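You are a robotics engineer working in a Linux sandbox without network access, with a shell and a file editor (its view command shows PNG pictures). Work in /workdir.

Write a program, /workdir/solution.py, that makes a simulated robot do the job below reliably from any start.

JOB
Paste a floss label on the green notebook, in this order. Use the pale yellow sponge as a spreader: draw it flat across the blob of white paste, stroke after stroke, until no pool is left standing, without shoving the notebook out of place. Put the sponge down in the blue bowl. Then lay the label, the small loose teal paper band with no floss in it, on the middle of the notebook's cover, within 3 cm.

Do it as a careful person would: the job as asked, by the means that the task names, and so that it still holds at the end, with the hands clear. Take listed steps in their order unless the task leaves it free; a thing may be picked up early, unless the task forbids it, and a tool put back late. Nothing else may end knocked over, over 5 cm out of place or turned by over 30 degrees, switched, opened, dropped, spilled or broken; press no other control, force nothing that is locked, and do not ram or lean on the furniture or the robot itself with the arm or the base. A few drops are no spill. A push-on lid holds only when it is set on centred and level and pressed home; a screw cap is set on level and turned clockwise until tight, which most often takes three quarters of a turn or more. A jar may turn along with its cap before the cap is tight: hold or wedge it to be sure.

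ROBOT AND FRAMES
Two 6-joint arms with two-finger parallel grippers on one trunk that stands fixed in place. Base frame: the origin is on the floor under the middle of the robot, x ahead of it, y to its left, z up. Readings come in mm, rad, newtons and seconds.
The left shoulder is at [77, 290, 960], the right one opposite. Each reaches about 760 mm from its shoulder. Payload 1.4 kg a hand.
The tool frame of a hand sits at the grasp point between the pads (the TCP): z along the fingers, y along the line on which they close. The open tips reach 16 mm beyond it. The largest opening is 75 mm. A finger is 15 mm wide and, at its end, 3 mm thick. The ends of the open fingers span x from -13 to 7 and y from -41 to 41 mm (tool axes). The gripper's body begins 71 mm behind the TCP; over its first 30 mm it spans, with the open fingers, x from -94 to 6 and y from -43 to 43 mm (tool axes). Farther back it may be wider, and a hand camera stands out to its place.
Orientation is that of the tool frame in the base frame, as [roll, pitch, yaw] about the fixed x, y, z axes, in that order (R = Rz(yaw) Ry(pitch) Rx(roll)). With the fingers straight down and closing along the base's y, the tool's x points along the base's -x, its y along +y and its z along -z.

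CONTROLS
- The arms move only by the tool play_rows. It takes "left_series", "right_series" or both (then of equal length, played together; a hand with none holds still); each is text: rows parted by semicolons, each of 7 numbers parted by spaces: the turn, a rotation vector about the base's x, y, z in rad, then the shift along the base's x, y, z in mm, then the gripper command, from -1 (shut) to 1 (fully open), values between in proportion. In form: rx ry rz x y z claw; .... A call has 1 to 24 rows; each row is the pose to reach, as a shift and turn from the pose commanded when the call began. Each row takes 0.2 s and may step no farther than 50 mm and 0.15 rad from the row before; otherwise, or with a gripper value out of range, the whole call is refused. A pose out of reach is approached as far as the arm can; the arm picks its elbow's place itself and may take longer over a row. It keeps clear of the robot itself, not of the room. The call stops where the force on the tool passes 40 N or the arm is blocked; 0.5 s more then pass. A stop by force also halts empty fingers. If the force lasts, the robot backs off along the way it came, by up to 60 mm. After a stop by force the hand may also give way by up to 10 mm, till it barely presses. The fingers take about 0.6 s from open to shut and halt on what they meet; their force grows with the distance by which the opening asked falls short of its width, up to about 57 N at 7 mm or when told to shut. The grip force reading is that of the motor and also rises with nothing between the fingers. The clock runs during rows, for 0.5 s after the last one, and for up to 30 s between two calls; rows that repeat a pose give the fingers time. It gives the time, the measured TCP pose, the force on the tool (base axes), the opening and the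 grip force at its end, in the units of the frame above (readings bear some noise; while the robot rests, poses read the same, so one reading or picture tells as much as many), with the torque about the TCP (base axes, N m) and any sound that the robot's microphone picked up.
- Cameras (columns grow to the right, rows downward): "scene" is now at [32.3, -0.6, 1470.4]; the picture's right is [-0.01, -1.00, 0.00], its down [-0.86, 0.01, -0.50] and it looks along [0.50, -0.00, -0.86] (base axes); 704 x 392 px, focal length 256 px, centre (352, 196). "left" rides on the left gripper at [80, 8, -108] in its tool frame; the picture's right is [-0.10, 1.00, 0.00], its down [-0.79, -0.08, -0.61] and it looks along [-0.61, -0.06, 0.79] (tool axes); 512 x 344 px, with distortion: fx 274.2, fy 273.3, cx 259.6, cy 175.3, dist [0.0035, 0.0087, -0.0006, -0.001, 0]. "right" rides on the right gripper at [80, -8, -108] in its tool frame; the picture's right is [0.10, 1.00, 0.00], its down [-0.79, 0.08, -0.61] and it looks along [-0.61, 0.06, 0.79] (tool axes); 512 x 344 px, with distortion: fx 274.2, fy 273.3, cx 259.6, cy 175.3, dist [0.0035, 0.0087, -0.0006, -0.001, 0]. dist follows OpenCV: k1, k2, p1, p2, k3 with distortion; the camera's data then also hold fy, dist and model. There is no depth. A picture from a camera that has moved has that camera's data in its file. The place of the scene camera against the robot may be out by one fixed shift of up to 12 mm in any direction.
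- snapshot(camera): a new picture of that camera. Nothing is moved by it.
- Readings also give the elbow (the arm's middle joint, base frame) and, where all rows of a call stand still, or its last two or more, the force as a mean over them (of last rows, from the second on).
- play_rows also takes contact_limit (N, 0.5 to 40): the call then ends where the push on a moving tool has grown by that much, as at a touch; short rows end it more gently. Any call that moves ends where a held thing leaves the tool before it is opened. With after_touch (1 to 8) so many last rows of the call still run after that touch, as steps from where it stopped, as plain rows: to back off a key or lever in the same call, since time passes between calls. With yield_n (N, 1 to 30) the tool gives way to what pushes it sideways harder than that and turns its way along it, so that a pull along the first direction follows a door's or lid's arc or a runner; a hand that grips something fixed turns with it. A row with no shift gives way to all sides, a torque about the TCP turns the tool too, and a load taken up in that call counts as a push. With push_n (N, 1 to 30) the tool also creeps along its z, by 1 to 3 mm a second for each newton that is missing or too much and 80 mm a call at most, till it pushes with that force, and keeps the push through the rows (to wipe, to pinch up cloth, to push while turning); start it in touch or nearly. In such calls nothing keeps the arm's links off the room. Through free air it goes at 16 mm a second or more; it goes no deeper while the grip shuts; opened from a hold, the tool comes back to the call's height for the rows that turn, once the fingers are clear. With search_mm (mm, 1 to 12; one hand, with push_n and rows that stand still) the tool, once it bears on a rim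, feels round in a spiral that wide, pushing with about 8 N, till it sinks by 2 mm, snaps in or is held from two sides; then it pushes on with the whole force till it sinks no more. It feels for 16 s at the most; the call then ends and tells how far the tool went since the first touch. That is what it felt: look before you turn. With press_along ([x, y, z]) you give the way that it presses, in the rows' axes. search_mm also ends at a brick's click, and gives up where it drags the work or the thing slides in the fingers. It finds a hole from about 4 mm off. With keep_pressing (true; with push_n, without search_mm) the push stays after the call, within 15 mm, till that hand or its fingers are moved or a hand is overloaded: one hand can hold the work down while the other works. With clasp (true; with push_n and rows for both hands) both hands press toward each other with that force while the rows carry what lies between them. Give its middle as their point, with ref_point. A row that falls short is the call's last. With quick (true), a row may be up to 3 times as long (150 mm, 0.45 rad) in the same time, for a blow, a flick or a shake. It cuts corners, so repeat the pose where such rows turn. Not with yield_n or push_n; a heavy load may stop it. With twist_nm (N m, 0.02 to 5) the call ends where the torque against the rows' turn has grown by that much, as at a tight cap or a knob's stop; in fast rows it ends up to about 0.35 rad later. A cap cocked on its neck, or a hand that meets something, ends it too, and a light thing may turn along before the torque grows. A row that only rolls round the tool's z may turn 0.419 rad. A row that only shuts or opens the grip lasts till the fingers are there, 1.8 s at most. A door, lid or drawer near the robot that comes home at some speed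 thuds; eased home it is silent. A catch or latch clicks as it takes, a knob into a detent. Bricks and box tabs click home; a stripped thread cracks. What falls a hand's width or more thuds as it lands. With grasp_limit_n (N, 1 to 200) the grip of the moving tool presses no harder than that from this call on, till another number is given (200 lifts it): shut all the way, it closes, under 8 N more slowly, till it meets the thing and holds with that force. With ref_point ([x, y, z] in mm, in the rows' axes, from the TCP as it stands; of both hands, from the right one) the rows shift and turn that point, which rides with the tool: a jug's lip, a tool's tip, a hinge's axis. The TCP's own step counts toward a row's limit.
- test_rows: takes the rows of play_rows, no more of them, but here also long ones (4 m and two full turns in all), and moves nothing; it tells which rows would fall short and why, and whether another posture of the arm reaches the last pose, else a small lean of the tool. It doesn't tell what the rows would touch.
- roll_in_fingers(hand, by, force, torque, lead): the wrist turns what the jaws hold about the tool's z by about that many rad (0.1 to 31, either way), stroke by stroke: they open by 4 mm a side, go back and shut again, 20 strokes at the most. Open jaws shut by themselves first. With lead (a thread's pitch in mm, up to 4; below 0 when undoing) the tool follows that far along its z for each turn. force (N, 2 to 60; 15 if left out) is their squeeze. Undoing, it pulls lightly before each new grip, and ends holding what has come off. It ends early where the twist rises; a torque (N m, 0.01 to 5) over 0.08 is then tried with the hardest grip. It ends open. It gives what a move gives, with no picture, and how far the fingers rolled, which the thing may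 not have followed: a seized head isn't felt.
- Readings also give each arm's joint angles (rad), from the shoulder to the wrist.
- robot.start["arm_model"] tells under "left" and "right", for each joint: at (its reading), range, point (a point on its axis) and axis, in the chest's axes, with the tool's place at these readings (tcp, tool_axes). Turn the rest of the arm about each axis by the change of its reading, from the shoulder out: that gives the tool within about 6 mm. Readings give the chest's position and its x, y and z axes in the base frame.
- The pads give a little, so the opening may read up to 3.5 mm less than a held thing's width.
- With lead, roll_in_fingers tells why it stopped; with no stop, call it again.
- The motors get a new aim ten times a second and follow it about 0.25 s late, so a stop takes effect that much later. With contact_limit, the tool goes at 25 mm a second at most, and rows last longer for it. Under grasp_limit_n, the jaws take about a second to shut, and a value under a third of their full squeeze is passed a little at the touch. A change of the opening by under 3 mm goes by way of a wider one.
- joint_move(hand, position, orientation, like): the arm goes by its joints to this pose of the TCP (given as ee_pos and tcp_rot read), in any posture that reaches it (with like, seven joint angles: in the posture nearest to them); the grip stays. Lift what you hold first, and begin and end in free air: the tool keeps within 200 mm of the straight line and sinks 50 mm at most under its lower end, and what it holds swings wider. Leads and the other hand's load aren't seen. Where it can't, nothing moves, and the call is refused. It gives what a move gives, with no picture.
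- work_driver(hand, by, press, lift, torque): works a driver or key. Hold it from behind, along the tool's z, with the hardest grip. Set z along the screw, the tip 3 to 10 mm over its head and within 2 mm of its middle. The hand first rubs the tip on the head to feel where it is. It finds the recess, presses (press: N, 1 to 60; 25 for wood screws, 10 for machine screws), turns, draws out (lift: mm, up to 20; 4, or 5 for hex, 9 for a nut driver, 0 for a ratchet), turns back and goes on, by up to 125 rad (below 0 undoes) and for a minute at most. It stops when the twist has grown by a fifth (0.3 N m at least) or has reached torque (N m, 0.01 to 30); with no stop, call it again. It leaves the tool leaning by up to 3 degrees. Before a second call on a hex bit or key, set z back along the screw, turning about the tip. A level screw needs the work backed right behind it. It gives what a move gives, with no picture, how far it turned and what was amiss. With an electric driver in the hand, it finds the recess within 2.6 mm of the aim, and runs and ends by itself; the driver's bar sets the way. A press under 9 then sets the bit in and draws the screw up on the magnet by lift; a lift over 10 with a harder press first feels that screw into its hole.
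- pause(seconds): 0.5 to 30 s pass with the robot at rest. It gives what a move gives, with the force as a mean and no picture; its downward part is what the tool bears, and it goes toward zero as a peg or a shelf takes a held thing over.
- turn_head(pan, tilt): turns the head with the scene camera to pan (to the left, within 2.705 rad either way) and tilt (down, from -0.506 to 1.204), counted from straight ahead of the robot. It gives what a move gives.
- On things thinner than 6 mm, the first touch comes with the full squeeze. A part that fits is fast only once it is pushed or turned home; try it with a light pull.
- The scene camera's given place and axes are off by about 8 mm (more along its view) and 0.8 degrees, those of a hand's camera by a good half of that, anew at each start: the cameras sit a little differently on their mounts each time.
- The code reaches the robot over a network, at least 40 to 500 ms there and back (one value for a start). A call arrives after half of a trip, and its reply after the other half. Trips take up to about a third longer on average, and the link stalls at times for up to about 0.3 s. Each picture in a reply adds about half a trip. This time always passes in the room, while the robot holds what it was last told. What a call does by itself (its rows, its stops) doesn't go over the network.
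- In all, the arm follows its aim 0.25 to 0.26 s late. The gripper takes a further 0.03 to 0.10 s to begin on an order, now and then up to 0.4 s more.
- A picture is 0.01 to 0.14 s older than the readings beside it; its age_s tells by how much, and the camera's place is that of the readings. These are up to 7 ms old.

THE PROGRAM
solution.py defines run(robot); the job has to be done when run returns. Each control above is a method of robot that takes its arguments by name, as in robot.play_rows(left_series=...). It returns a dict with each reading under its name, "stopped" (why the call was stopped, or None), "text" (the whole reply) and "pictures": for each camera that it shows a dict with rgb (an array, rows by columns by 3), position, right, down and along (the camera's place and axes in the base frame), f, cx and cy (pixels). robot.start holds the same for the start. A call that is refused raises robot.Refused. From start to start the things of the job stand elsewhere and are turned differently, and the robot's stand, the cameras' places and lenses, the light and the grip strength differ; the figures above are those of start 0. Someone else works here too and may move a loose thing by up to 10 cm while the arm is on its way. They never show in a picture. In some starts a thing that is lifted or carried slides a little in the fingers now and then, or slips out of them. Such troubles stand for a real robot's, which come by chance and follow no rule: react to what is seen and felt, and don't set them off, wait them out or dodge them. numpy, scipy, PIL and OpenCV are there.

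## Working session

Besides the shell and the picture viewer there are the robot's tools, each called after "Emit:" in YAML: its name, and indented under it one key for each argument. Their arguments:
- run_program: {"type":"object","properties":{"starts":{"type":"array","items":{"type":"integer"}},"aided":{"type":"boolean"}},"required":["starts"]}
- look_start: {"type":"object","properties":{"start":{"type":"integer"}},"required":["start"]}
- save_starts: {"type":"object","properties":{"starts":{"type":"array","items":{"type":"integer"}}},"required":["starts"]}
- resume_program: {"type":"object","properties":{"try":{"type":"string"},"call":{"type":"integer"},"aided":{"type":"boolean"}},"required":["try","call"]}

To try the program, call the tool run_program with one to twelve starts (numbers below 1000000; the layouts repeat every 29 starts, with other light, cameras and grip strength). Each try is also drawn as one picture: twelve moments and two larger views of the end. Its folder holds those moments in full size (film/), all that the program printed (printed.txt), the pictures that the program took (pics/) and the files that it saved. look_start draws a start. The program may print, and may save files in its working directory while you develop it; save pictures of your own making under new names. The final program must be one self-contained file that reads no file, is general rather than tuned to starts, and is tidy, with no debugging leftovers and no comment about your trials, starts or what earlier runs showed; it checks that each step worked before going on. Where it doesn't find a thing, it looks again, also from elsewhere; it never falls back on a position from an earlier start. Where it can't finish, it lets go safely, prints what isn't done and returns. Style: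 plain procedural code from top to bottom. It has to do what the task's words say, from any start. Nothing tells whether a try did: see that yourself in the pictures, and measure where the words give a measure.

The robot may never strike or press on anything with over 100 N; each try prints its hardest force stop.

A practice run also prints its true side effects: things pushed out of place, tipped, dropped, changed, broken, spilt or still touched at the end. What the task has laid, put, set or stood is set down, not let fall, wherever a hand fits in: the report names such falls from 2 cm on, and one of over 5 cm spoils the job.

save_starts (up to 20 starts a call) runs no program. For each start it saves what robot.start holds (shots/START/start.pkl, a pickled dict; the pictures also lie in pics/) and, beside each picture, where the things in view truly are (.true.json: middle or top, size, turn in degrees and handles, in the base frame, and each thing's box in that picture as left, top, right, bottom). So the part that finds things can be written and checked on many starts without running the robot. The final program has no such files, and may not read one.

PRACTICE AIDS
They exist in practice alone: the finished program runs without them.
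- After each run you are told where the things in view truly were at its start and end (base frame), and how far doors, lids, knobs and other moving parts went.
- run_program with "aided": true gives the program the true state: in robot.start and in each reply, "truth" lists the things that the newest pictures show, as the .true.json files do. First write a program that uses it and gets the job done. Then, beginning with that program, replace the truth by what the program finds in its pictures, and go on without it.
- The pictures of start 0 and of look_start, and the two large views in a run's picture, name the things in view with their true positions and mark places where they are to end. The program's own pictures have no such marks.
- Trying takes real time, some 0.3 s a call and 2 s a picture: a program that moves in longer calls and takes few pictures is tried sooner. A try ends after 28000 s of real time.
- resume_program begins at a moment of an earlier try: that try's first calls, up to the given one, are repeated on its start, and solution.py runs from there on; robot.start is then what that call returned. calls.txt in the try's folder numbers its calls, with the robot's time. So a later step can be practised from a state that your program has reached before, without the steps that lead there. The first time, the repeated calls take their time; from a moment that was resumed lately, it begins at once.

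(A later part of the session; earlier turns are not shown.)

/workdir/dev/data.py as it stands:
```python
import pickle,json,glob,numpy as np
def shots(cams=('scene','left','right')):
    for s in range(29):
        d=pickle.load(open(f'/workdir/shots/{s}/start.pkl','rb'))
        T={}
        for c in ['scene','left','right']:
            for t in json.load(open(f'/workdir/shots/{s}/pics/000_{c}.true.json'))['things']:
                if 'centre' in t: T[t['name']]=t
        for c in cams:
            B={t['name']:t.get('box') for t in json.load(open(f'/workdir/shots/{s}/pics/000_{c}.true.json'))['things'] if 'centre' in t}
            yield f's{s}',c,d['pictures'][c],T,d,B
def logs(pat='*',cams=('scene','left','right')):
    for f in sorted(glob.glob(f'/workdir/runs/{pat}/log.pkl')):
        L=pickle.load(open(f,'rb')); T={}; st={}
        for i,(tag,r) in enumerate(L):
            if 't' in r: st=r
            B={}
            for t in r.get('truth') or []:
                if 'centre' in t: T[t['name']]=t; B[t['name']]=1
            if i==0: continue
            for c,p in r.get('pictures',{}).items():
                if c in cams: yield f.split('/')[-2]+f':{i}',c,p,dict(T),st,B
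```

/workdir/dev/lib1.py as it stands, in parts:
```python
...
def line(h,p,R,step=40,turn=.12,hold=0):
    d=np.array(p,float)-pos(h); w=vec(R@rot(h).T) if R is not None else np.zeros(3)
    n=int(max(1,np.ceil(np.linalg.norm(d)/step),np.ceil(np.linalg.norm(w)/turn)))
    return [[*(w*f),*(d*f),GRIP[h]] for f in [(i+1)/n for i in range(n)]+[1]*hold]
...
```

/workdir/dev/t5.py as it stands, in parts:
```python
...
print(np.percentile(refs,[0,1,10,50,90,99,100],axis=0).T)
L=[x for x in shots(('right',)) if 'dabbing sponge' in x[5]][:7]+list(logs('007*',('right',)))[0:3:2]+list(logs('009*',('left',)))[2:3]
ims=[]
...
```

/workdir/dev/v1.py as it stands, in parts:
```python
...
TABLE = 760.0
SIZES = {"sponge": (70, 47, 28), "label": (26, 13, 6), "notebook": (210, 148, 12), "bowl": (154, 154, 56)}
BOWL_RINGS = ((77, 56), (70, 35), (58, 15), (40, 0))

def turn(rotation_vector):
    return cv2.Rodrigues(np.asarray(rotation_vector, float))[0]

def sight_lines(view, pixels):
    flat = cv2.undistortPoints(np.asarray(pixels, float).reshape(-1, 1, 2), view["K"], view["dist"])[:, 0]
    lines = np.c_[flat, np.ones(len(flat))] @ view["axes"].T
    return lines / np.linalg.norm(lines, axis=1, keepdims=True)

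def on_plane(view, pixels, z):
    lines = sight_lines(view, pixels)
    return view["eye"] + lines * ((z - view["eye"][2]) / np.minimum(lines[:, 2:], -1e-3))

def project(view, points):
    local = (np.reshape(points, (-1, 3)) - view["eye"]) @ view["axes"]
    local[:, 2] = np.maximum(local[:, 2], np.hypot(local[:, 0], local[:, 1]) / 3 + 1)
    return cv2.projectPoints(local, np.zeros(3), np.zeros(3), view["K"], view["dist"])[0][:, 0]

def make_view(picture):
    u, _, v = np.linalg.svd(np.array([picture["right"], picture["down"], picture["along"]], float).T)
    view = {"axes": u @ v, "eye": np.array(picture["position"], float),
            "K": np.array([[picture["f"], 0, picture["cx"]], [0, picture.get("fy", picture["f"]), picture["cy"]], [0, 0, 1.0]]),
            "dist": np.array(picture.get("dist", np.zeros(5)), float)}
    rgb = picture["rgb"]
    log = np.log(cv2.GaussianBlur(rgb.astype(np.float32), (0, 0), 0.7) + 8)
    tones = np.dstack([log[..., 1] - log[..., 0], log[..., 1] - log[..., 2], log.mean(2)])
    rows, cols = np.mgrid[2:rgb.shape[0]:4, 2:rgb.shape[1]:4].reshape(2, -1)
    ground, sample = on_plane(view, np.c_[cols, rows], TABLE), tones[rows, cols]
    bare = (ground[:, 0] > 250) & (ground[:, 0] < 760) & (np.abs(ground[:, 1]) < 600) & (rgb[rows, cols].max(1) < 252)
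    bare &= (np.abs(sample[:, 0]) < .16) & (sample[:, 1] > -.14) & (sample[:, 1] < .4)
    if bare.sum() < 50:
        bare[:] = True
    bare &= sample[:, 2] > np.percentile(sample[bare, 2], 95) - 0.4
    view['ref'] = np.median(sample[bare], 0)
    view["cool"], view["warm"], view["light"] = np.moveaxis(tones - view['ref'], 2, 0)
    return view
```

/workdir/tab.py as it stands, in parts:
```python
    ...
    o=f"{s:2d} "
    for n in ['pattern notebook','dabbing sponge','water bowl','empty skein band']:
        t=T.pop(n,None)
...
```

View /workdir/pics/h.png

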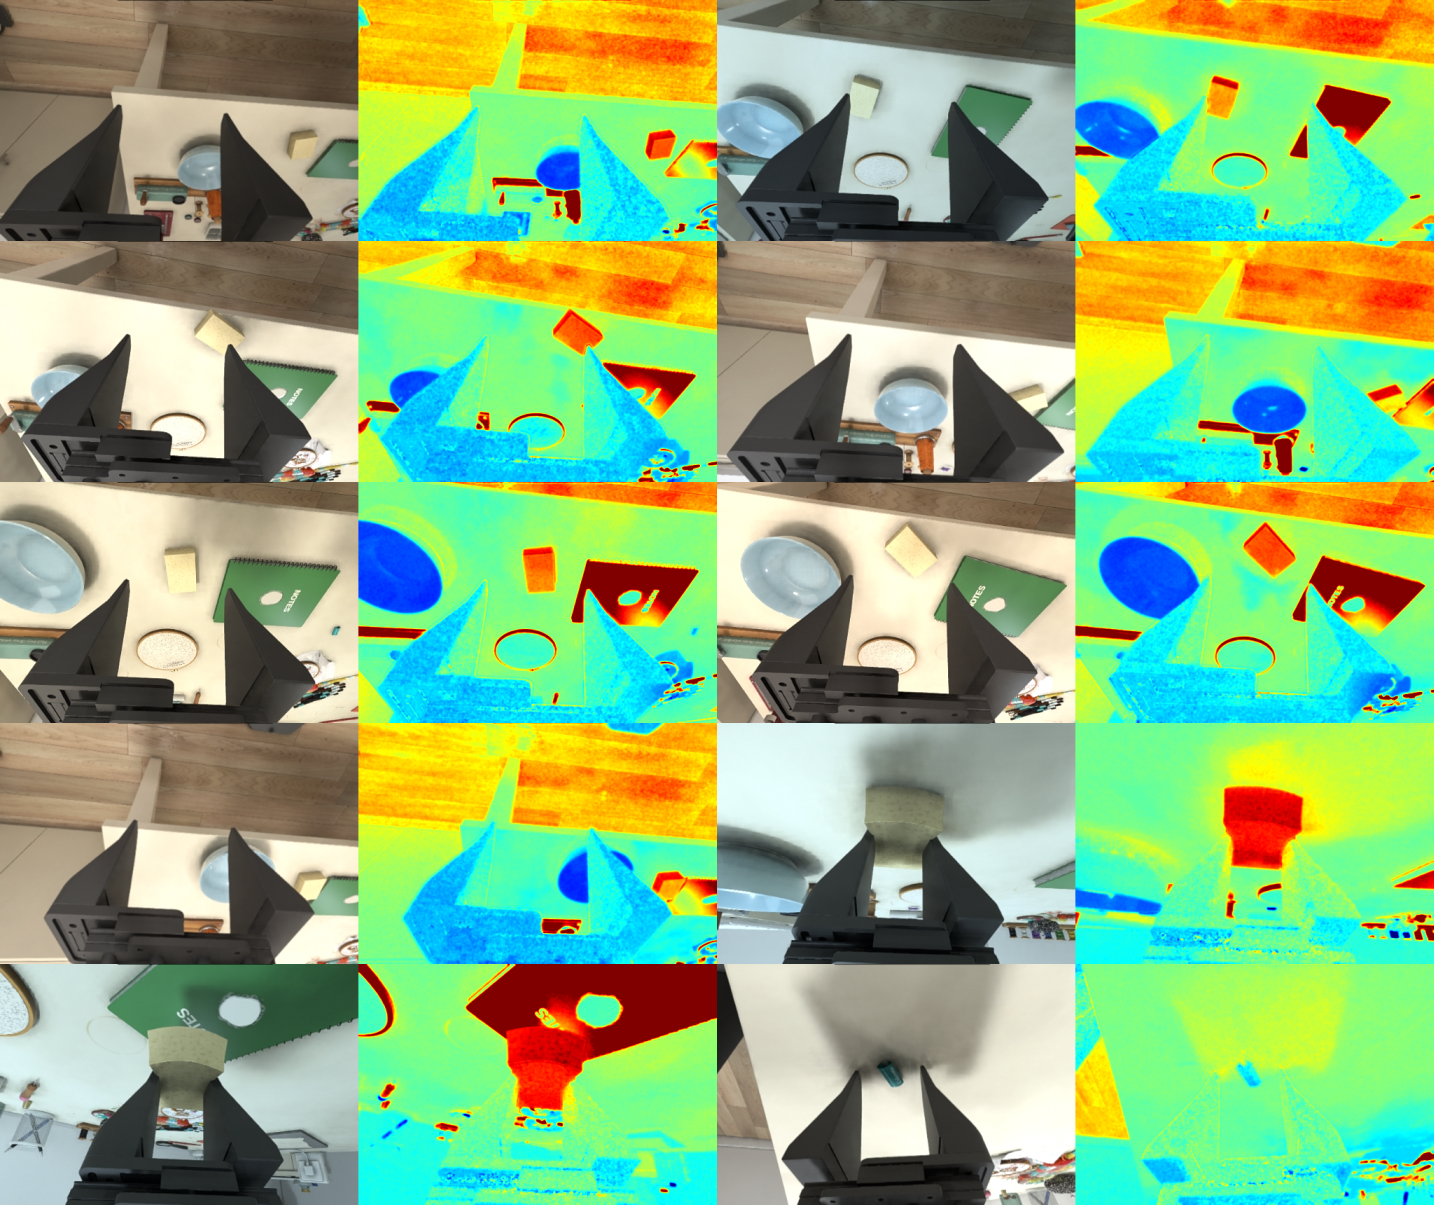

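```bash
cd /workdir; cat > dev/t6.py <<'E'
import sys; sys.path.insert(0,'dev')
from v1 import *
from data import *
np.set_printoptions(suppress=True,linewidth=200,precision=2)
import matplotlib; matplotlib.use('Agg'); import matplotlib.pyplot as plt
A={'sponge':[],'floor':[],'table':[],'nb':[],'bowl':[]}
for name,c,pic,T,st,B in list(shots()):
    v=make_view(pic); t=np.dstack([v['cool'],v['warm'],v['light']])
    b=B.get('dabbing sponge')
    if b:
        b=np.array(b); w,h=(b[2]-b[0])//4,(b[3]-b[1])//4
        x=t[max(b[1]+h,0):b[3]-h,max(b[0]+w,0):b[2]-w].reshape(-1,3); x=x[x[:,2]>-1.1]
        A['sponge'].append(x[::max(1,len(x)//60)])
    b=B.get('water bowl')
    if b:
        b=np.array(b); w,h=(b[2]-b[0])//5,(b[3]-b[1])//5
        x=t[max(b[1]+h,0):b[3]-h,max(b[0]+w,0):b[2]-w].reshape(-1,3); x=x[x[:,2]>-1.1]
        A['bowl'].append(x[::max(1,len(x)//60)])
    r,cc=np.mgrid[2:t.shape[0]:9,2:t.shape[1]:9].reshape(2,-1); g=on_plane(v,np.c_[cc,r],760)
    m=(g[:,0]<250)&(g[:,0]>150)&(abs(g[:,1])<500); A['floor'].append(t[r[m],cc[m]])
for name,c,pic,T,st,B in list(logs('00[79]*',('left','right'))):
    v=make_view(pic); t=np.dstack([v['cool'],v['warm'],v['light']])
    if name.startswith('007'): A['sponge'].append(t[105:145:5,225:310:8].reshape(-1,3))
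    A['table'].append(t[10:140:9,130:400:9].reshape(-1,3))
f,ax=plt.subplots(1,2,figsize=(15,7))
for k,col in (('floor','brown'),('table','k'),('bowl','b'),('sponge','orange')):
    x=np.vstack(A[k]); ax[0].plot(x[:,0],x[:,1],'.',ms=1.5,c=col); ax[1].plot(x[:,2],x[:,1],'.',ms=1.5,c=col)
ax[0].axis([-.45,.6,-.3,.45]); ax[1].axis([-2,.4,-.3,.45]); ax[0].grid(); ax[1].grid(); plt.tight_layout(); plt.savefig('pics/h.png',dpi=80)
E
python dev/t6.py
```

```text
Traceback (most recent call last):
  File "/workdir/dev/t6.py", line 5, in <module>
    import matplotlib; matplotlib.use('Agg'); import matplotlib.pyplot as plt
    ^^^^^^^^^^^^^^^^^
ModuleNotFoundError: No module named 'matplotlib'
```

View /workdir/pics/h.png

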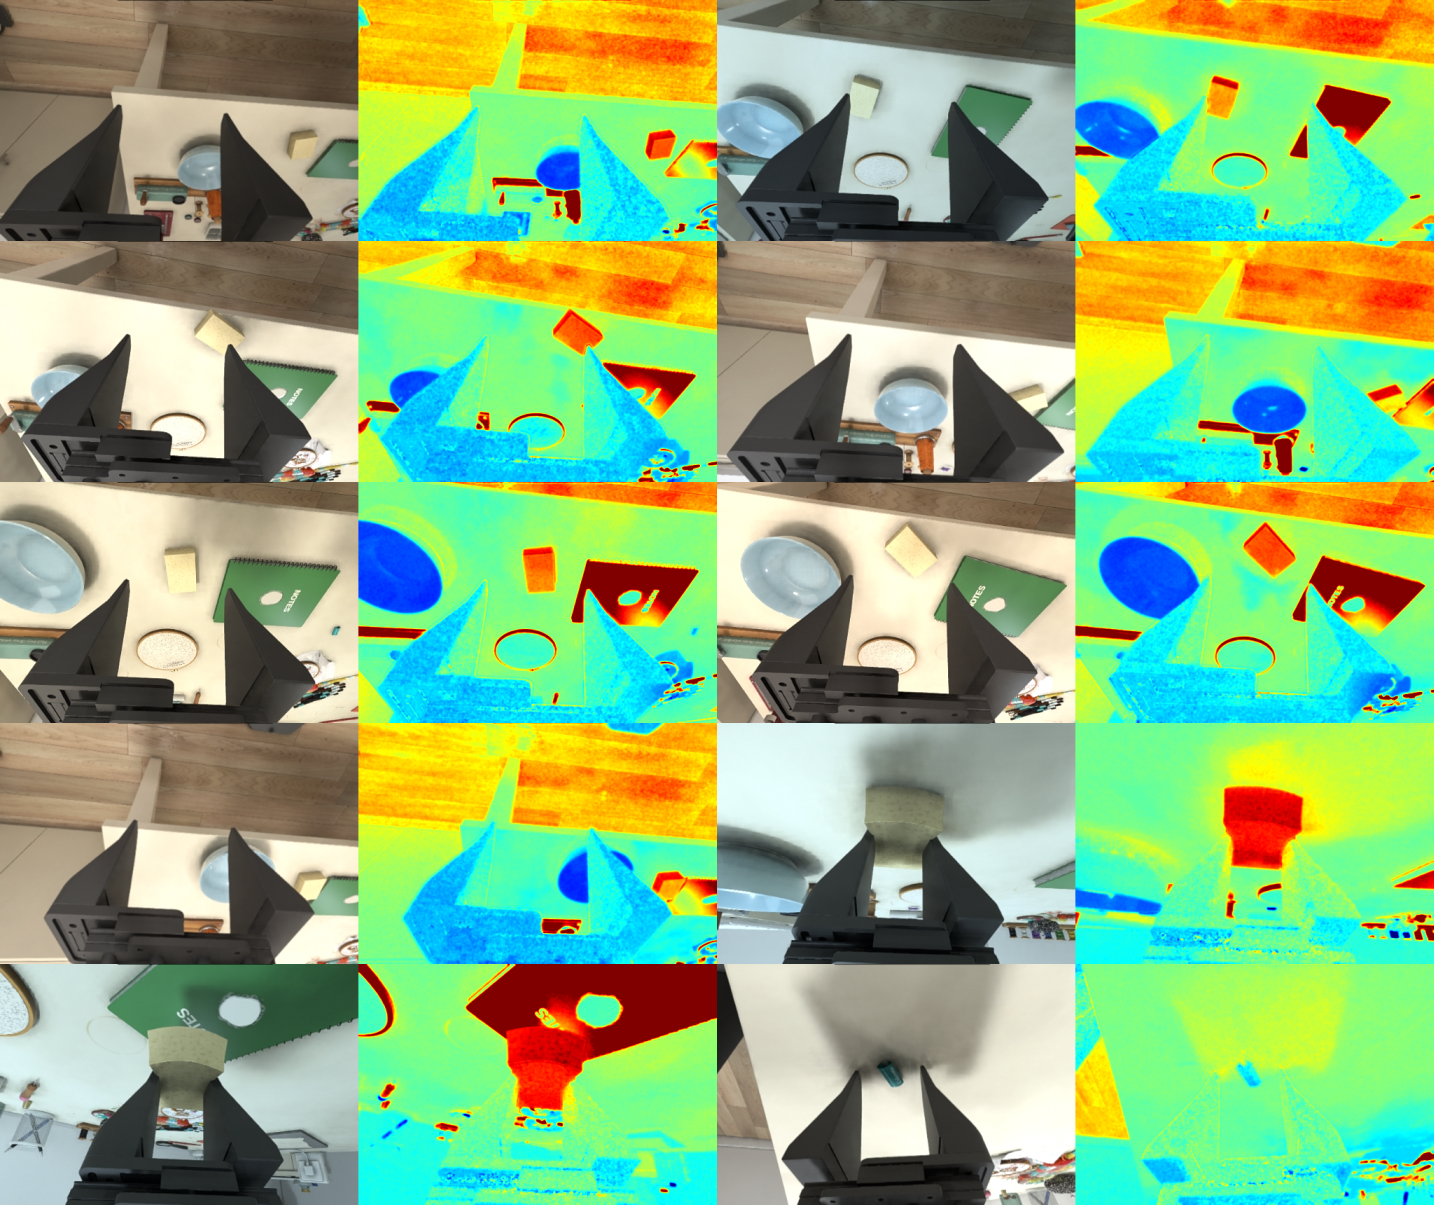

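```bash
cd /workdir; python - <<'E'
s=open('dev/t6.py').read()
s=s.replace("import matplotlib; matplotlib.use('Agg'); import matplotlib.pyplot as plt\n","")
s=s[:s.index('f,ax=')]+'''
im=np.full((450,1200,3),255,np.uint8)
X=[lambda x:(x+.45)/1.05*600,lambda x:600+(x+2)/2.4*600]; Y=lambda y:(.45-y)*600
for g in np.arange(-.3,.45,.1): cv2.line(im,(0,int(Y(g))),(1200,int(Y(g))),(220,)*3); cv2.putText(im,'%.1f'%g,(0,int(Y(g))),0,.4,(0,0,0))
for j,r in enumerate((np.arange(-.4,.6,.1),np.arange(-2,.4,.5))):
    for g in r: cv2.line(im,(int(X[j](g)),0),(int(X[j](g)),450),(220,)*3); cv2.putText(im,'%.1f'%g,(int(X[j](g)),440),0,.4,(0,0,0))
for k,col in (('floor',(30,60,160)),('table',(0,0,0)),('bowl',(255,0,0)),('sponge',(0,190,255))):
    x=np.vstack(A[k])
    for j,c in enumerate((0,2)):
        im[np.clip(Y(x[:,1]),0,449).astype(int),np.clip(X[j](x[:,c]),600*j,600*j+599).astype(int)]=col
cv2.imwrite('pics/h.png',im)
'''
open('dev/t6.py','w').write(s)
E
python dev/t6.py
```

```text
(no output)
```

View /workdir/pics/h.png

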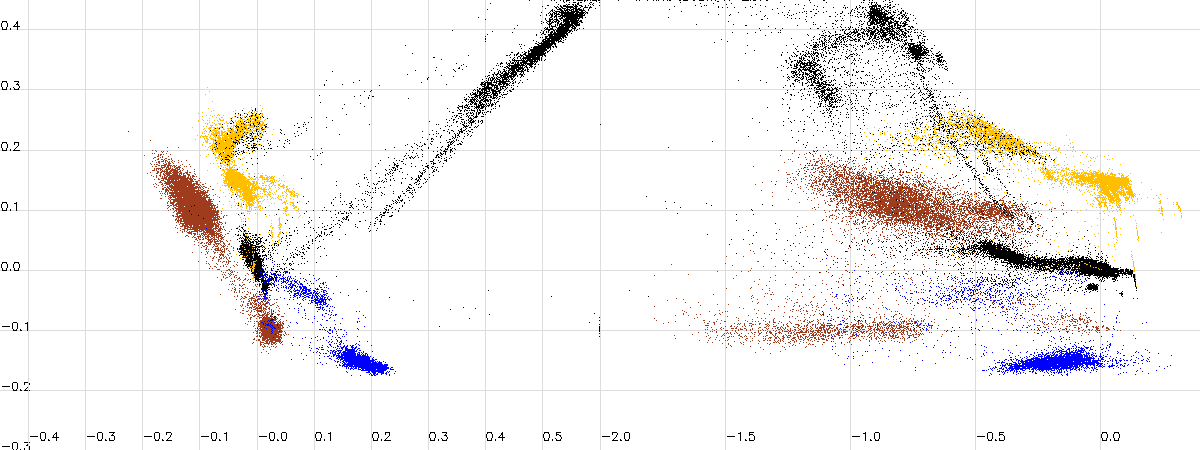

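```bash
cd /workdir; python - <<'E'
s=open('dev/v1.py').read()
s=s[:s.index("    view['ref']")].replace('''SIZES = {"sponge": (70, 47, 28), "label": (26, 13, 6), "notebook": (210, 148, 12), "bowl": (154, 154, 56)}
BOWL_RINGS = ((77, 56), (70, 35), (58, 15), (40, 0))''','''SIZES = {"sponge": (70, 47, 28), "label": (26, 12, 5), "notebook": (210, 148, 12), "bowl": (152, 152, 56)}''')
s+='''    view['ref'] = np.median(sample[bare], 0)
    green, yellow, light = np.moveaxis(tones - view['ref'], 2, 0)
    view["sponge"] = (yellow + green > 0.06) & (yellow - green > 0.04) & (yellow + 0.06 * light > 0.065) & (green < 0.16) & (light > -1.3)
    view["notebook"] = (green > 0.14) & (yellow > 0.3 * green) & (yellow < 1.5 * green) & (light > -1.9)
    view["bowl"] = (green - yellow > 0.19) & (yellow < -0.08) & (green > 0.08) & (green < 0.36) & (light > -1.1)
    view["label"] = (green > 0.27) & (yellow < 0.2 * green) & (yellow > -0.6 * green)
    view["white"] = (green < 0.09) & (yellow < 0.06) & (light > -0.9)
    view["dark"] = (light < -1.15) & (np.abs(green) < 0.2) & (yellow < 0.12)
    return view


def body_of(kind):
    length, width, height = SIZES[kind]
    if kind == "bowl":
        angles = np.linspace(0, 2 * np.pi, 40, endpoint=False)
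        return np.c_[length / 2 * np.cos(angles), width / 2 * np.sin(angles), np.full(40, height)]
    levels = (height,) if kind == "notebook" else (0, height)
    return np.array([[x * length / 2, y * width / 2, z] for x in (-1, 1) for y in (-1, 1) for z in levels])


def placed(body, pose):
    return body @ (turn([pose[4], pose[5], 0]) @ turn([0, 0, pose[3]])).T + pose[:3]


def beyond_outline(view, corners, lines):
    """How many pixels each line of sight passes outside a convex body (below zero: inside)."""
    spokes = corners - view["eye"]
    flat = spokes[:, :2] / np.minimum(spokes[:, 2:], -1)
    ring = spokes[cv2.convexHull(flat.astype(np.float32), returnPoints=False)[:, 0]]
    normals = np.cross(ring, np.roll(ring, -1, axis=0))
    normals /= np.linalg.norm(normals, axis=1, keepdims=True) + 1e-9
    normals *= -np.sign(normals @ spokes.mean(0))[:, None]
    return (lines @ normals.T).max(1) * view["K"][0, 0]


def fit_body(view, kind, patch, hidden, level, slack, yaws):
    body = body_of(kind)
    rim = np.vstack(cv2.findContours(patch.astype(np.uint8), cv2.RETR_EXTERNAL, cv2.CHAIN_APPROX_NONE)[0])[:, 0]
    rim = rim[::1 + len(rim) // 200]
    lines = sight_lines(view, rim)
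    cut = ndimage.binary_dilation(hidden, iterations=3, border_value=1)[rim[:, 1], rim[:, 0]]
    weight = 4 / np.sqrt(len(rim))

    def misfit(pose):
        gap = beyond_outline(view, placed(body, pose), lines) - pose[6]
        gap = np.where(cut, np.maximum(gap, 0), gap)
        gap = np.sign(gap) * np.sqrt(4 * np.log1p(gap ** 2 / 4))
        return np.r_[gap * weight, (pose[2] - level) / slack, pose[4:6] / 0.04, pose[6]]

    middle = np.median(on_plane(view, np.argwhere(patch)[::3, ::-1], level + body[:, 2].mean()), axis=0)
    fits = [least_squares(misfit, [middle[0], middle[1], level, yaw, 0, 0, 0], x_scale=[3, 3, 3, .1, .03, .03, 1], max_nfev=40, ftol=1e-3) for yaw in yaws]
    pose = min(fits, key=lambda fit: fit.cost).x
    rows, cols = np.mgrid[:patch.shape[0]:2, :patch.shape[1]:2].reshape(2, -1)
    inside = beyond_outline(view, placed(body, pose), sight_lines(view, np.c_[cols, rows])) < pose[6] + .5
    seen, clear = ndimage.binary_fill_holes(patch)[rows, cols], ~hidden[rows, cols]
    return pose, (inside & seen).sum() / max(1, (seen | inside & clear).sum())


def find(view, kind, near=None, within=160, level=TABLE, slack=10):
    mask = ndimage.binary_opening(view[kind], np.ones((2, 2)))
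    hidden = view["dark"] | (view["sponge"] if kind != "sponge" else False)
    labels, count = ndimage.label(ndimage.binary_closing(mask, iterations=2) | mask)
    length, width, height = SIZES[kind]
    best, best_match = None, 0.3
    for index in 1 + np.argsort(-np.bincount(labels.ravel())[1:])[:40]:
        patch = labels == index
        points = on_plane(view, np.argwhere(patch)[:, ::-1], level + height)
        middle = np.median(points, axis=0)
        span = cv2.minAreaRect(points[:, :2].astype(np.float32))
        if not (220 < middle[0] < 700 and abs(middle[1]) < 580 and 0.4 * length < max(span[1]) < 2 * length + 60):
            continue
        if near is not None and np.linalg.norm(middle[:2] - near[:2]) > within:
            continue
        yaws = [0] if kind == "bowl" else np.radians(span[2] + np.array([0, 45, 90, 135]))
        pose, match = fit_body(view, kind, patch, hidden, level, slack, yaws)
        view.setdefault('all',[]).append((kind,pose,match))
        if match > best_match:
            best, best_match = pose, match
    view['match']=best_match
    return best
'''
open('dev/v1.py','w').write(s)
E
cat > dev/t7.py <<'E'
import sys,time; sys.path.insert(0,'dev')
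from v1 import *
from data import *
np.set_printoptions(suppress=True,linewidth=200,precision=2)
N={'sponge':'dabbing sponge','label':'empty skein band','notebook':'pattern notebook','bowl':'water bowl'}
def yaw_of(t,k):
    if 'corners' in t:
        c=np.array(t['corners']); e=c[1]-c[0]; f=c[2]-c[1]
        if np.linalg.norm(f)>np.linalg.norm(e): e=f
        return np.degrees(np.arctan2(e[1],e[0]))
    return t['yaw']+{'label':16,'notebook':90}.get(k,0)
if __name__=='__main__':
  t0=time.time()
  for name,c,pic,T,st,B in shots(('scene',)):
    v=make_view(pic); o=f'{name:4}'
    for k,n in N.items():
        v['all']=[]
        p=find(v,k); t=T.get(n)
        m=sorted([a[2] for a in v['all']])[::-1]+[0,0]
        if p is None: o+=f'| {k[:2]} {"MISS" if n in B else "none"} {m[0]:.2f}'.ljust(35); continue
        e=p[:2]-t['centre'][:2] if t else p[:2]
        ey=(np.degrees(p[3])-yaw_of(t,k)+90)%180-90 if t and k!='bowl' else 0
        o+=f'| {k[:2]} {e[0]:4.0f} {e[1]:4.0f} {p[2]-760:3.0f} {ey:3.0f} {m[0]:.2f} {m[1]:.2f}{" " if n in B else "*"}'.ljust(35)
    print(o)
  print(time.time()-t0)
E
python dev/t7.py
```

```text
s0  | sp    4   14   0  -1 0.99 0.00   | la none 0.29                     | no    8   15  -3  -1 0.84 0.00   | bo   -2   16  -1   0 0.99 0.00   
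s1  | sp    1    2  -1   1 0.98 0.00   | la    2  -12  -0  12 0.57 0.00   | no   -3   -8  -2  -0 0.82 0.00   | bo   -1    7  -2   0 0.95 0.00   
s2  | sp   23   11   1  -1 0.97 0.00   | la   26   25  -0  12 0.56 0.00   | no   29  -51   1   0 0.67 0.19   | bo   26    5  -0   0 0.72 0.00   
s3  | sp    7  -12   1   0 0.96 0.00   | la   13    1  -0  -4 0.75 0.00   | no    4   -8   1  -0 0.92 0.00   | bo    4  -18   2   0 0.98 0.00   
s4  | sp   12   -5  -0  -2 0.91 0.02   | la   22    0  -0   6 0.80 0.00   | no   16   -2   1  -0 0.90 0.00   | bo    9   -8   2   0 0.99 0.00   
s5  | sp   10  -16   1  -1 0.96 0.00   | la   10   -8  -0   1 0.88 0.00   | no    7  -12   0   0 0.52 0.00   | bo   11  -20   2   0 0.81 0.00   
s6  | sp   -9  -10   0  -1 0.97 0.00   | la   -5   -7  -0   6 0.64 0.00   | no   -2  -13  -6  -1 0.92 0.00   | bo  -12  -10   0   0 1.00 0.00   
s7  | sp   21   15   1   2 0.92 0.00   | la   20   26  -0   3 0.71 0.00   | no   21   20   1   1 0.96 0.00   | bo   23    8   1   0 0.99 0.00   
s8  | sp   25    1   1  -2 0.93 0.06   | la   33   32  -0   5 0.87 0.00   | no   29    7   6  -1 0.95 0.00   | bo   14   -9   5   0 0.99 0.00   
s9  | sp    9    1   0   1 0.95 0.00   | la  -11    3  -0 -32 0.40 0.00   | no    3    4  -3   3 0.82 0.00   | bo   17    2  -1   0 0.99 0.00   
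s10 | sp   -5   18   0   1 0.97 0.00   | la MISS 0.00                     | no   -3   22  -1   1 0.85 0.00   | bo   -7   18  -0   0 0.91 0.00   
s11 | sp   11   11   1  -2 0.95 0.00   | la   14   11  -0   4 0.82 0.00   | no   14   11  -2   0 0.74 0.00   | bo    9   15  -1   0 0.96 0.00   
s12 | sp  -13   -4   0  -2 0.94 0.00   | la  -11   -6  -0  -0 0.57 0.00   | no  -11   -4  -2   0 0.93 0.00   | bo  -16   -3  -0   0 0.99 0.00   
s13 | sp    1   -6   1   0 0.97 0.00   | la   -0    3  -1   2 0.78 0.00   | no    3   -2  -1  -0 0.98 0.00   | bo    1   -7   3   0 0.99 0.00   
s14 | sp    9  -17   1   1 0.97 0.00   | la MISS 0.00                     | no    9  -14   1   0 0.75 0.00   | bo    8  -21   1   0 1.00 0.00   
s15 | sp  -12   -5  -0  -2 0.97 0.00   | la   -3   -4  -0   6 0.42 0.00   | no  -12   -5  -2   0 0.92 0.00   | bo  -16   -3  -1   0 0.99 0.00   
s16 | sp    4    0  -0   2 0.97 0.00   | la    2    6  -0   2 0.71 0.00   | no   18  -51 -15 -89 0.92 0.14   | bo    2    2  -0   0 0.98 0.03   
s17 | sp    8  -13   1  -1 0.92 0.00   | la   10   -2  -0   2 0.89 0.00   | no   16  -10  -1   1 0.88 0.00   | bo   13  -28  -1   0 0.66 0.00   
s18 | sp   -1  -17   1  -0 0.96 0.00   | la   -5  -13  -0   4 1.00 0.00   | no    8  -52  -8  89 0.92 0.29   | bo    3  -21   1   0 0.99 0.00   
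s19 | sp   16   -8   0   1 0.90 0.00   | la MISS 0.00                     | no   17   -8  -3   1 0.91 0.00   | bo   15   -9  -2   0 0.67 0.00   
s20 | sp   -1   -3   1  -0 0.92 0.00   | la    2    3  -0   2 0.75 0.00   | no    0   -0   0   0 0.83 0.00   | bo    2  -13  -2   0 0.80 0.00   
s21 | sp  -12   -2  -1   1 0.98 0.00   | la   -4   -9  -0  24 0.50 0.00   | no  -10   -4  -4  -0 0.95 0.00   | bo  -16    2  -1   0 0.99 0.00   
s22 | sp   15  -18   1   0 0.98 0.00   | la   19   -5  -0   9 0.80 0.00   | no   18  -12   1   0 0.56 0.00   | bo   14  -22   1   0 0.98 0.00   
s23 | sp  -12    6  -0   0 0.98 0.00   | la MISS 0.00                     | no  -17    7  -0   0 0.94 0.00   | bo  -12    5  -0   0 0.97 0.00   
s24 | sp   22   -7   0   1 0.97 0.00   | la MISS 0.00                     | no   38  -51 -17 -90 0.89 0.12   | bo   24  -12   1   0 0.98 0.00   
s25 | sp   19   -9   2  -1 0.95 0.06   | la   18   13  -0   7 0.82 0.00   | no   19   -0   3   0 0.96 0.00   | bo   18  -15   4   0 0.99 0.00   
s26 | sp   18  -10   1   1 0.97 0.04   | la MISS 0.00                     | no   12   -3   4   0 0.98 0.00   | bo   16  -14   4   0 0.93 0.00   
s27 | sp  295 -107  -3   6 0.79 0.16   | la    3   18  -0  -3 0.62 0.00   | no   19  -46 -18  90 0.91 0.21   | bo    2    2   0   0 0.99 0.00   
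s28 | sp   -3  -11   0   1 0.95 0.07   | la   -1   -9  -0   5 1.00 0.00   | no   -5  -13  -0   1 0.95 0.00   | bo   -5  -13  -0   0 0.88 0.00   
24.783735990524292
```

```bash
cd /workdir; cat > dev/t8.py <<'E'
import sys; sys.path.insert(0,'dev')
from t7 import *
from PIL import Image
ims=[]
for name,c,pic,T,st,B in shots(('scene',)):
    b=B.get('empty skein band')
    if not b: continue
    v=make_view(pic); u,w=(b[0]+b[2])//2,(b[1]+b[3])//2
    a=pic['rgb'][w-12:w+12,u-12:u+12]; m=np.repeat(v['label'][w-12:w+12,u-12:u+12,None],3,2).astype(np.uint8)*255
    im=cv2.resize(np.vstack([a,m]),None,fx=4,fy=4,interpolation=cv2.INTER_NEAREST); cv2.putText(im,name,(2,12),0,.45,(255,0,0)); ims.append(im)
Image.fromarray(np.vstack([np.hstack(ims[i:i+14]) for i in (0,14)])).save('pics/h.png')
for name,c,pic,T,st,B in list(logs('005_start[18]',('left','right')))[::4]+list(logs('00[79]*',('left','right','scene')))[::2]:
    v=make_view(pic); o=f'{name[2:]:13}{c[0]}'
    for k,n in N.items():
        if n not in B: continue
        v['all']=[]
        t=T.get(n); p=find(v,k,np.array(t['centre']))
        m=sorted([a[2] for a in v['all']])[::-1]+[0,0]
        if p is None: o+=f'| {k[:2]} MISS {m[0]:.2f}'; continue
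        e=p[:2]-t['centre'][:2]
        ey=(np.degrees(p[3])-yaw_of(t,k)+90)%180-90 if t and k!='bowl' else 0
        o+=f'| {k[:2]} {e[0]:4.0f} {e[1]:4.0f} {p[2]-760:3.0f} {ey:3.0f} {m[0]:.2f}'
    print(o)
E
python dev/t8.py
```

```text
Traceback (most recent call last):
  File "/workdir/dev/t8.py", line 11, in <module>
    Image.fromarray(np.vstack([np.hstack(ims[i:i+14]) for i in (0,14)])).save('pics/h.png')
                    ~~~~~~~~~^^^^^^^^^^^^^^^^^^^^^^^^^^^^^^^^^^^^^^^^^^
ValueError: all the input array dimensions except for the concatenation axis must match exactly, but along dimension 1, the array at index 0 has size 1344 and the array at index 1 has size 288
```

View /workdir/pics/h.png

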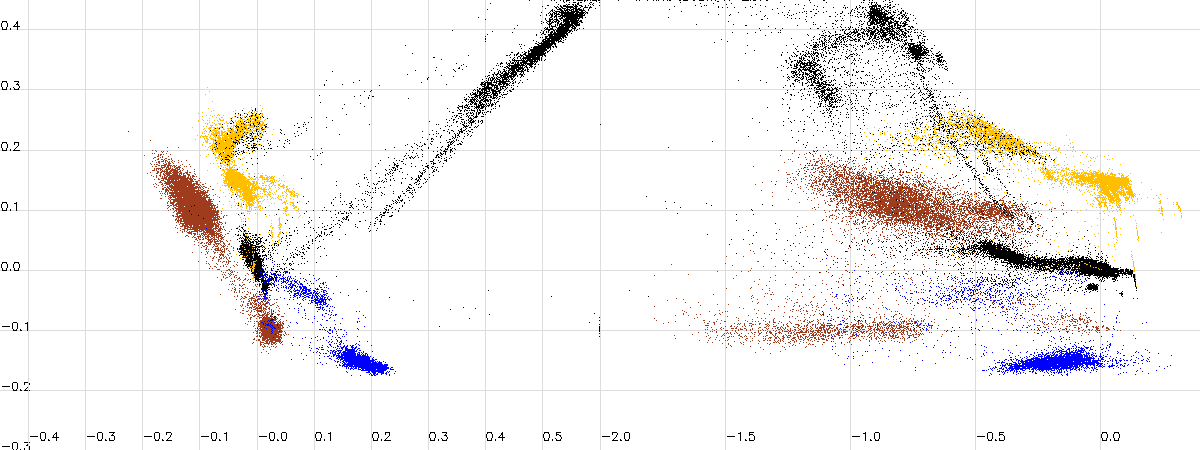

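```bash
cd /workdir; python - <<'E'
s=open('dev/t8.py').read()
s=s.replace("""    b=B.get('empty skein band')
    if not b: continue
    v=make_view(pic); u,w=(b[0]+b[2])//2,(b[1]+b[3])//2
""","""    if 'empty skein band' not in T: continue
    v=make_view(pic); u,w=project(v,T['empty skein band']['centre'])[0].astype(int)
""")
open('dev/t8.py','w').write(s)
E
python dev/t8.py
```

```text
5_start1:6   r| sp MISS 0.00| la    6  -13  -0   4 0.77| no   -9  -13  -3  -1 0.99
5_start1:14  r| sp MISS 0.00| la MISS 0.00| no   -5   -9  -4  -1 1.00| bo MISS 0.00
5_start1:22  r| sp MISS 0.00| la    8    9  -0  88 0.38| no   -6  -10  -3  -1 0.99| bo MISS 0.00
5_start1:30  r| sp   27  -27   0 -44 0.72| la MISS 0.00| no   -9   -8  -1  -1 0.99
5_start1:40  l| sp  -27   12  -2  -4 0.96| la MISS 0.00| no  -14  -12  -5  -3 0.97| bo  -61   57  -2   0 0.91
5_start1:48  l| sp  -30   -3   2  -3 0.99| la MISS 0.00| no  -15  -19  -5  -3 0.99| bo  -40   -6  -1   0 0.93
5_start1:56  l| sp MISS 0.04| la MISS 0.00| no    1   -7  -4  -4 1.00| bo MISS 0.00
5_start8:6   r| sp MISS 0.00| la   -6   -1  -1   6 0.84| no    5    8  -6   1 0.99| bo MISS 0.00
5_start8:14  r| sp MISS 0.00| la MISS 0.00| no    5    9  -6   2 0.96| bo MISS 0.00
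5_start8:22  r| sp MISS 0.00| la   -5   12  -2  11 0.78| no    2    6  -0   2 0.88| bo MISS 0.00
5_start8:30  r| sp    6   10   1   2 0.99| la MISS 0.00| no    8    9  -7   2 0.99| bo MISS 0.00
5_start8:40  l| sp  -11   11  -1   6 0.97| la MISS 0.00| no  -15    9 -13   3 0.99| bo    5    5   3   0 0.97
5_start8:48  l| sp   -2    0  13   7 0.96| la MISS 0.00| no  -11   -2  -0   4 0.99| bo    9  -50   7   0 0.93
5_start8:56  l| sp   -2    4  13   5 0.97| la MISS 0.00| no  -10    7   1   3 0.98| bo   25  -71  13   0 0.97
7_start1:4   s| sp    3    3  -1   3 0.98| la    3  -11  -0   6 0.80| no    0   -6  -2   1 0.99| bo    0    8  -2   0 0.97
7_start1:13  r| sp    2    1  56   2 0.94| la MISS 0.00| no   20   10   0  87 0.98| bo  -14    0  -6   0 0.98
7_start1:17  r| sp   -3   -4  34  -3 0.93| la MISS 0.00| no   -6   -7  -2  -1 0.94| bo MISS 0.00
7_start1:21  r| sp   -4   -5  26  -3 0.93| la MISS 0.00| no   -5   -7  -2  -1 0.94| bo MISS 0.00
7_start1:25  r| sp   -3   -4  20  -3 0.93| la MISS 0.00| no   -6   -7  -1  -1 0.94| bo MISS 0.00
7_start1:29  r| sp   -3   -5  10  -3 0.93| la MISS 0.00| no   -5   -7  -2  -1 0.94| bo MISS 0.00
7_start1:33  r| sp   -5   -6  10  -5 0.93| la MISS 0.00| no   -6   -7  -2  -1 0.94| bo MISS 0.00
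7_start1:37  r| sp   -2   -8  10  -5 0.95| la   14  -12   0 -46 0.44| no   -3  -10  -2  -1 0.97| bo MISS 0.00
7_start1:41  r| sp   -2   -8  10  -6 0.94| la MISS 0.00| no   -3  -11  -2  -1 0.99| bo MISS 0.00
7_start1:45  s| sp   43   -2   1  -3 0.78| la    3  -11  -0   6 0.80| no    1   -6  -2   0 0.98
9_start1:6   l| sp MISS 0.00| la   -0  -20  -3  -1 0.94| no  -22  -40   3  -2 0.89| bo MISS 0.00
9_start1:17  l| sp MISS 0.00| la   -0  -11  -3  -1 0.89| no MISS 0.00| bo MISS 0.00
9_start1:22  l| sp MISS 0.00| la    4  -29   9   4 0.91| no  -29  -70  -1   1 0.93| bo MISS 0.00
9_start1:34  l| sp MISS 0.00| la   -3  -12  -5  -1 0.92| no MISS 0.00| bo MISS 0.00
9_start1:38  l| sp MISS 0.00| la    3  -13   2  -1 0.87| no MISS 0.00| bo MISS 0.00
9_start1:51  l| sp MISS 0.00| la   -2   -8   0  -3 0.63| no MISS 0.00| bo MISS 0.00
9_start1:56  l| sp MISS 0.00| la MISS 0.00| no MISS 0.00| bo MISS 0.00
9_start1:69  l| sp MISS 0.00| la MISS 0.00| no   -0  -11  -5  -4 0.96| bo MISS 0.00
9_start1:73  l| sp MISS 0.00| la MISS 0.00| no   -2  -12  -3  -4 0.99| bo MISS 0.00
```

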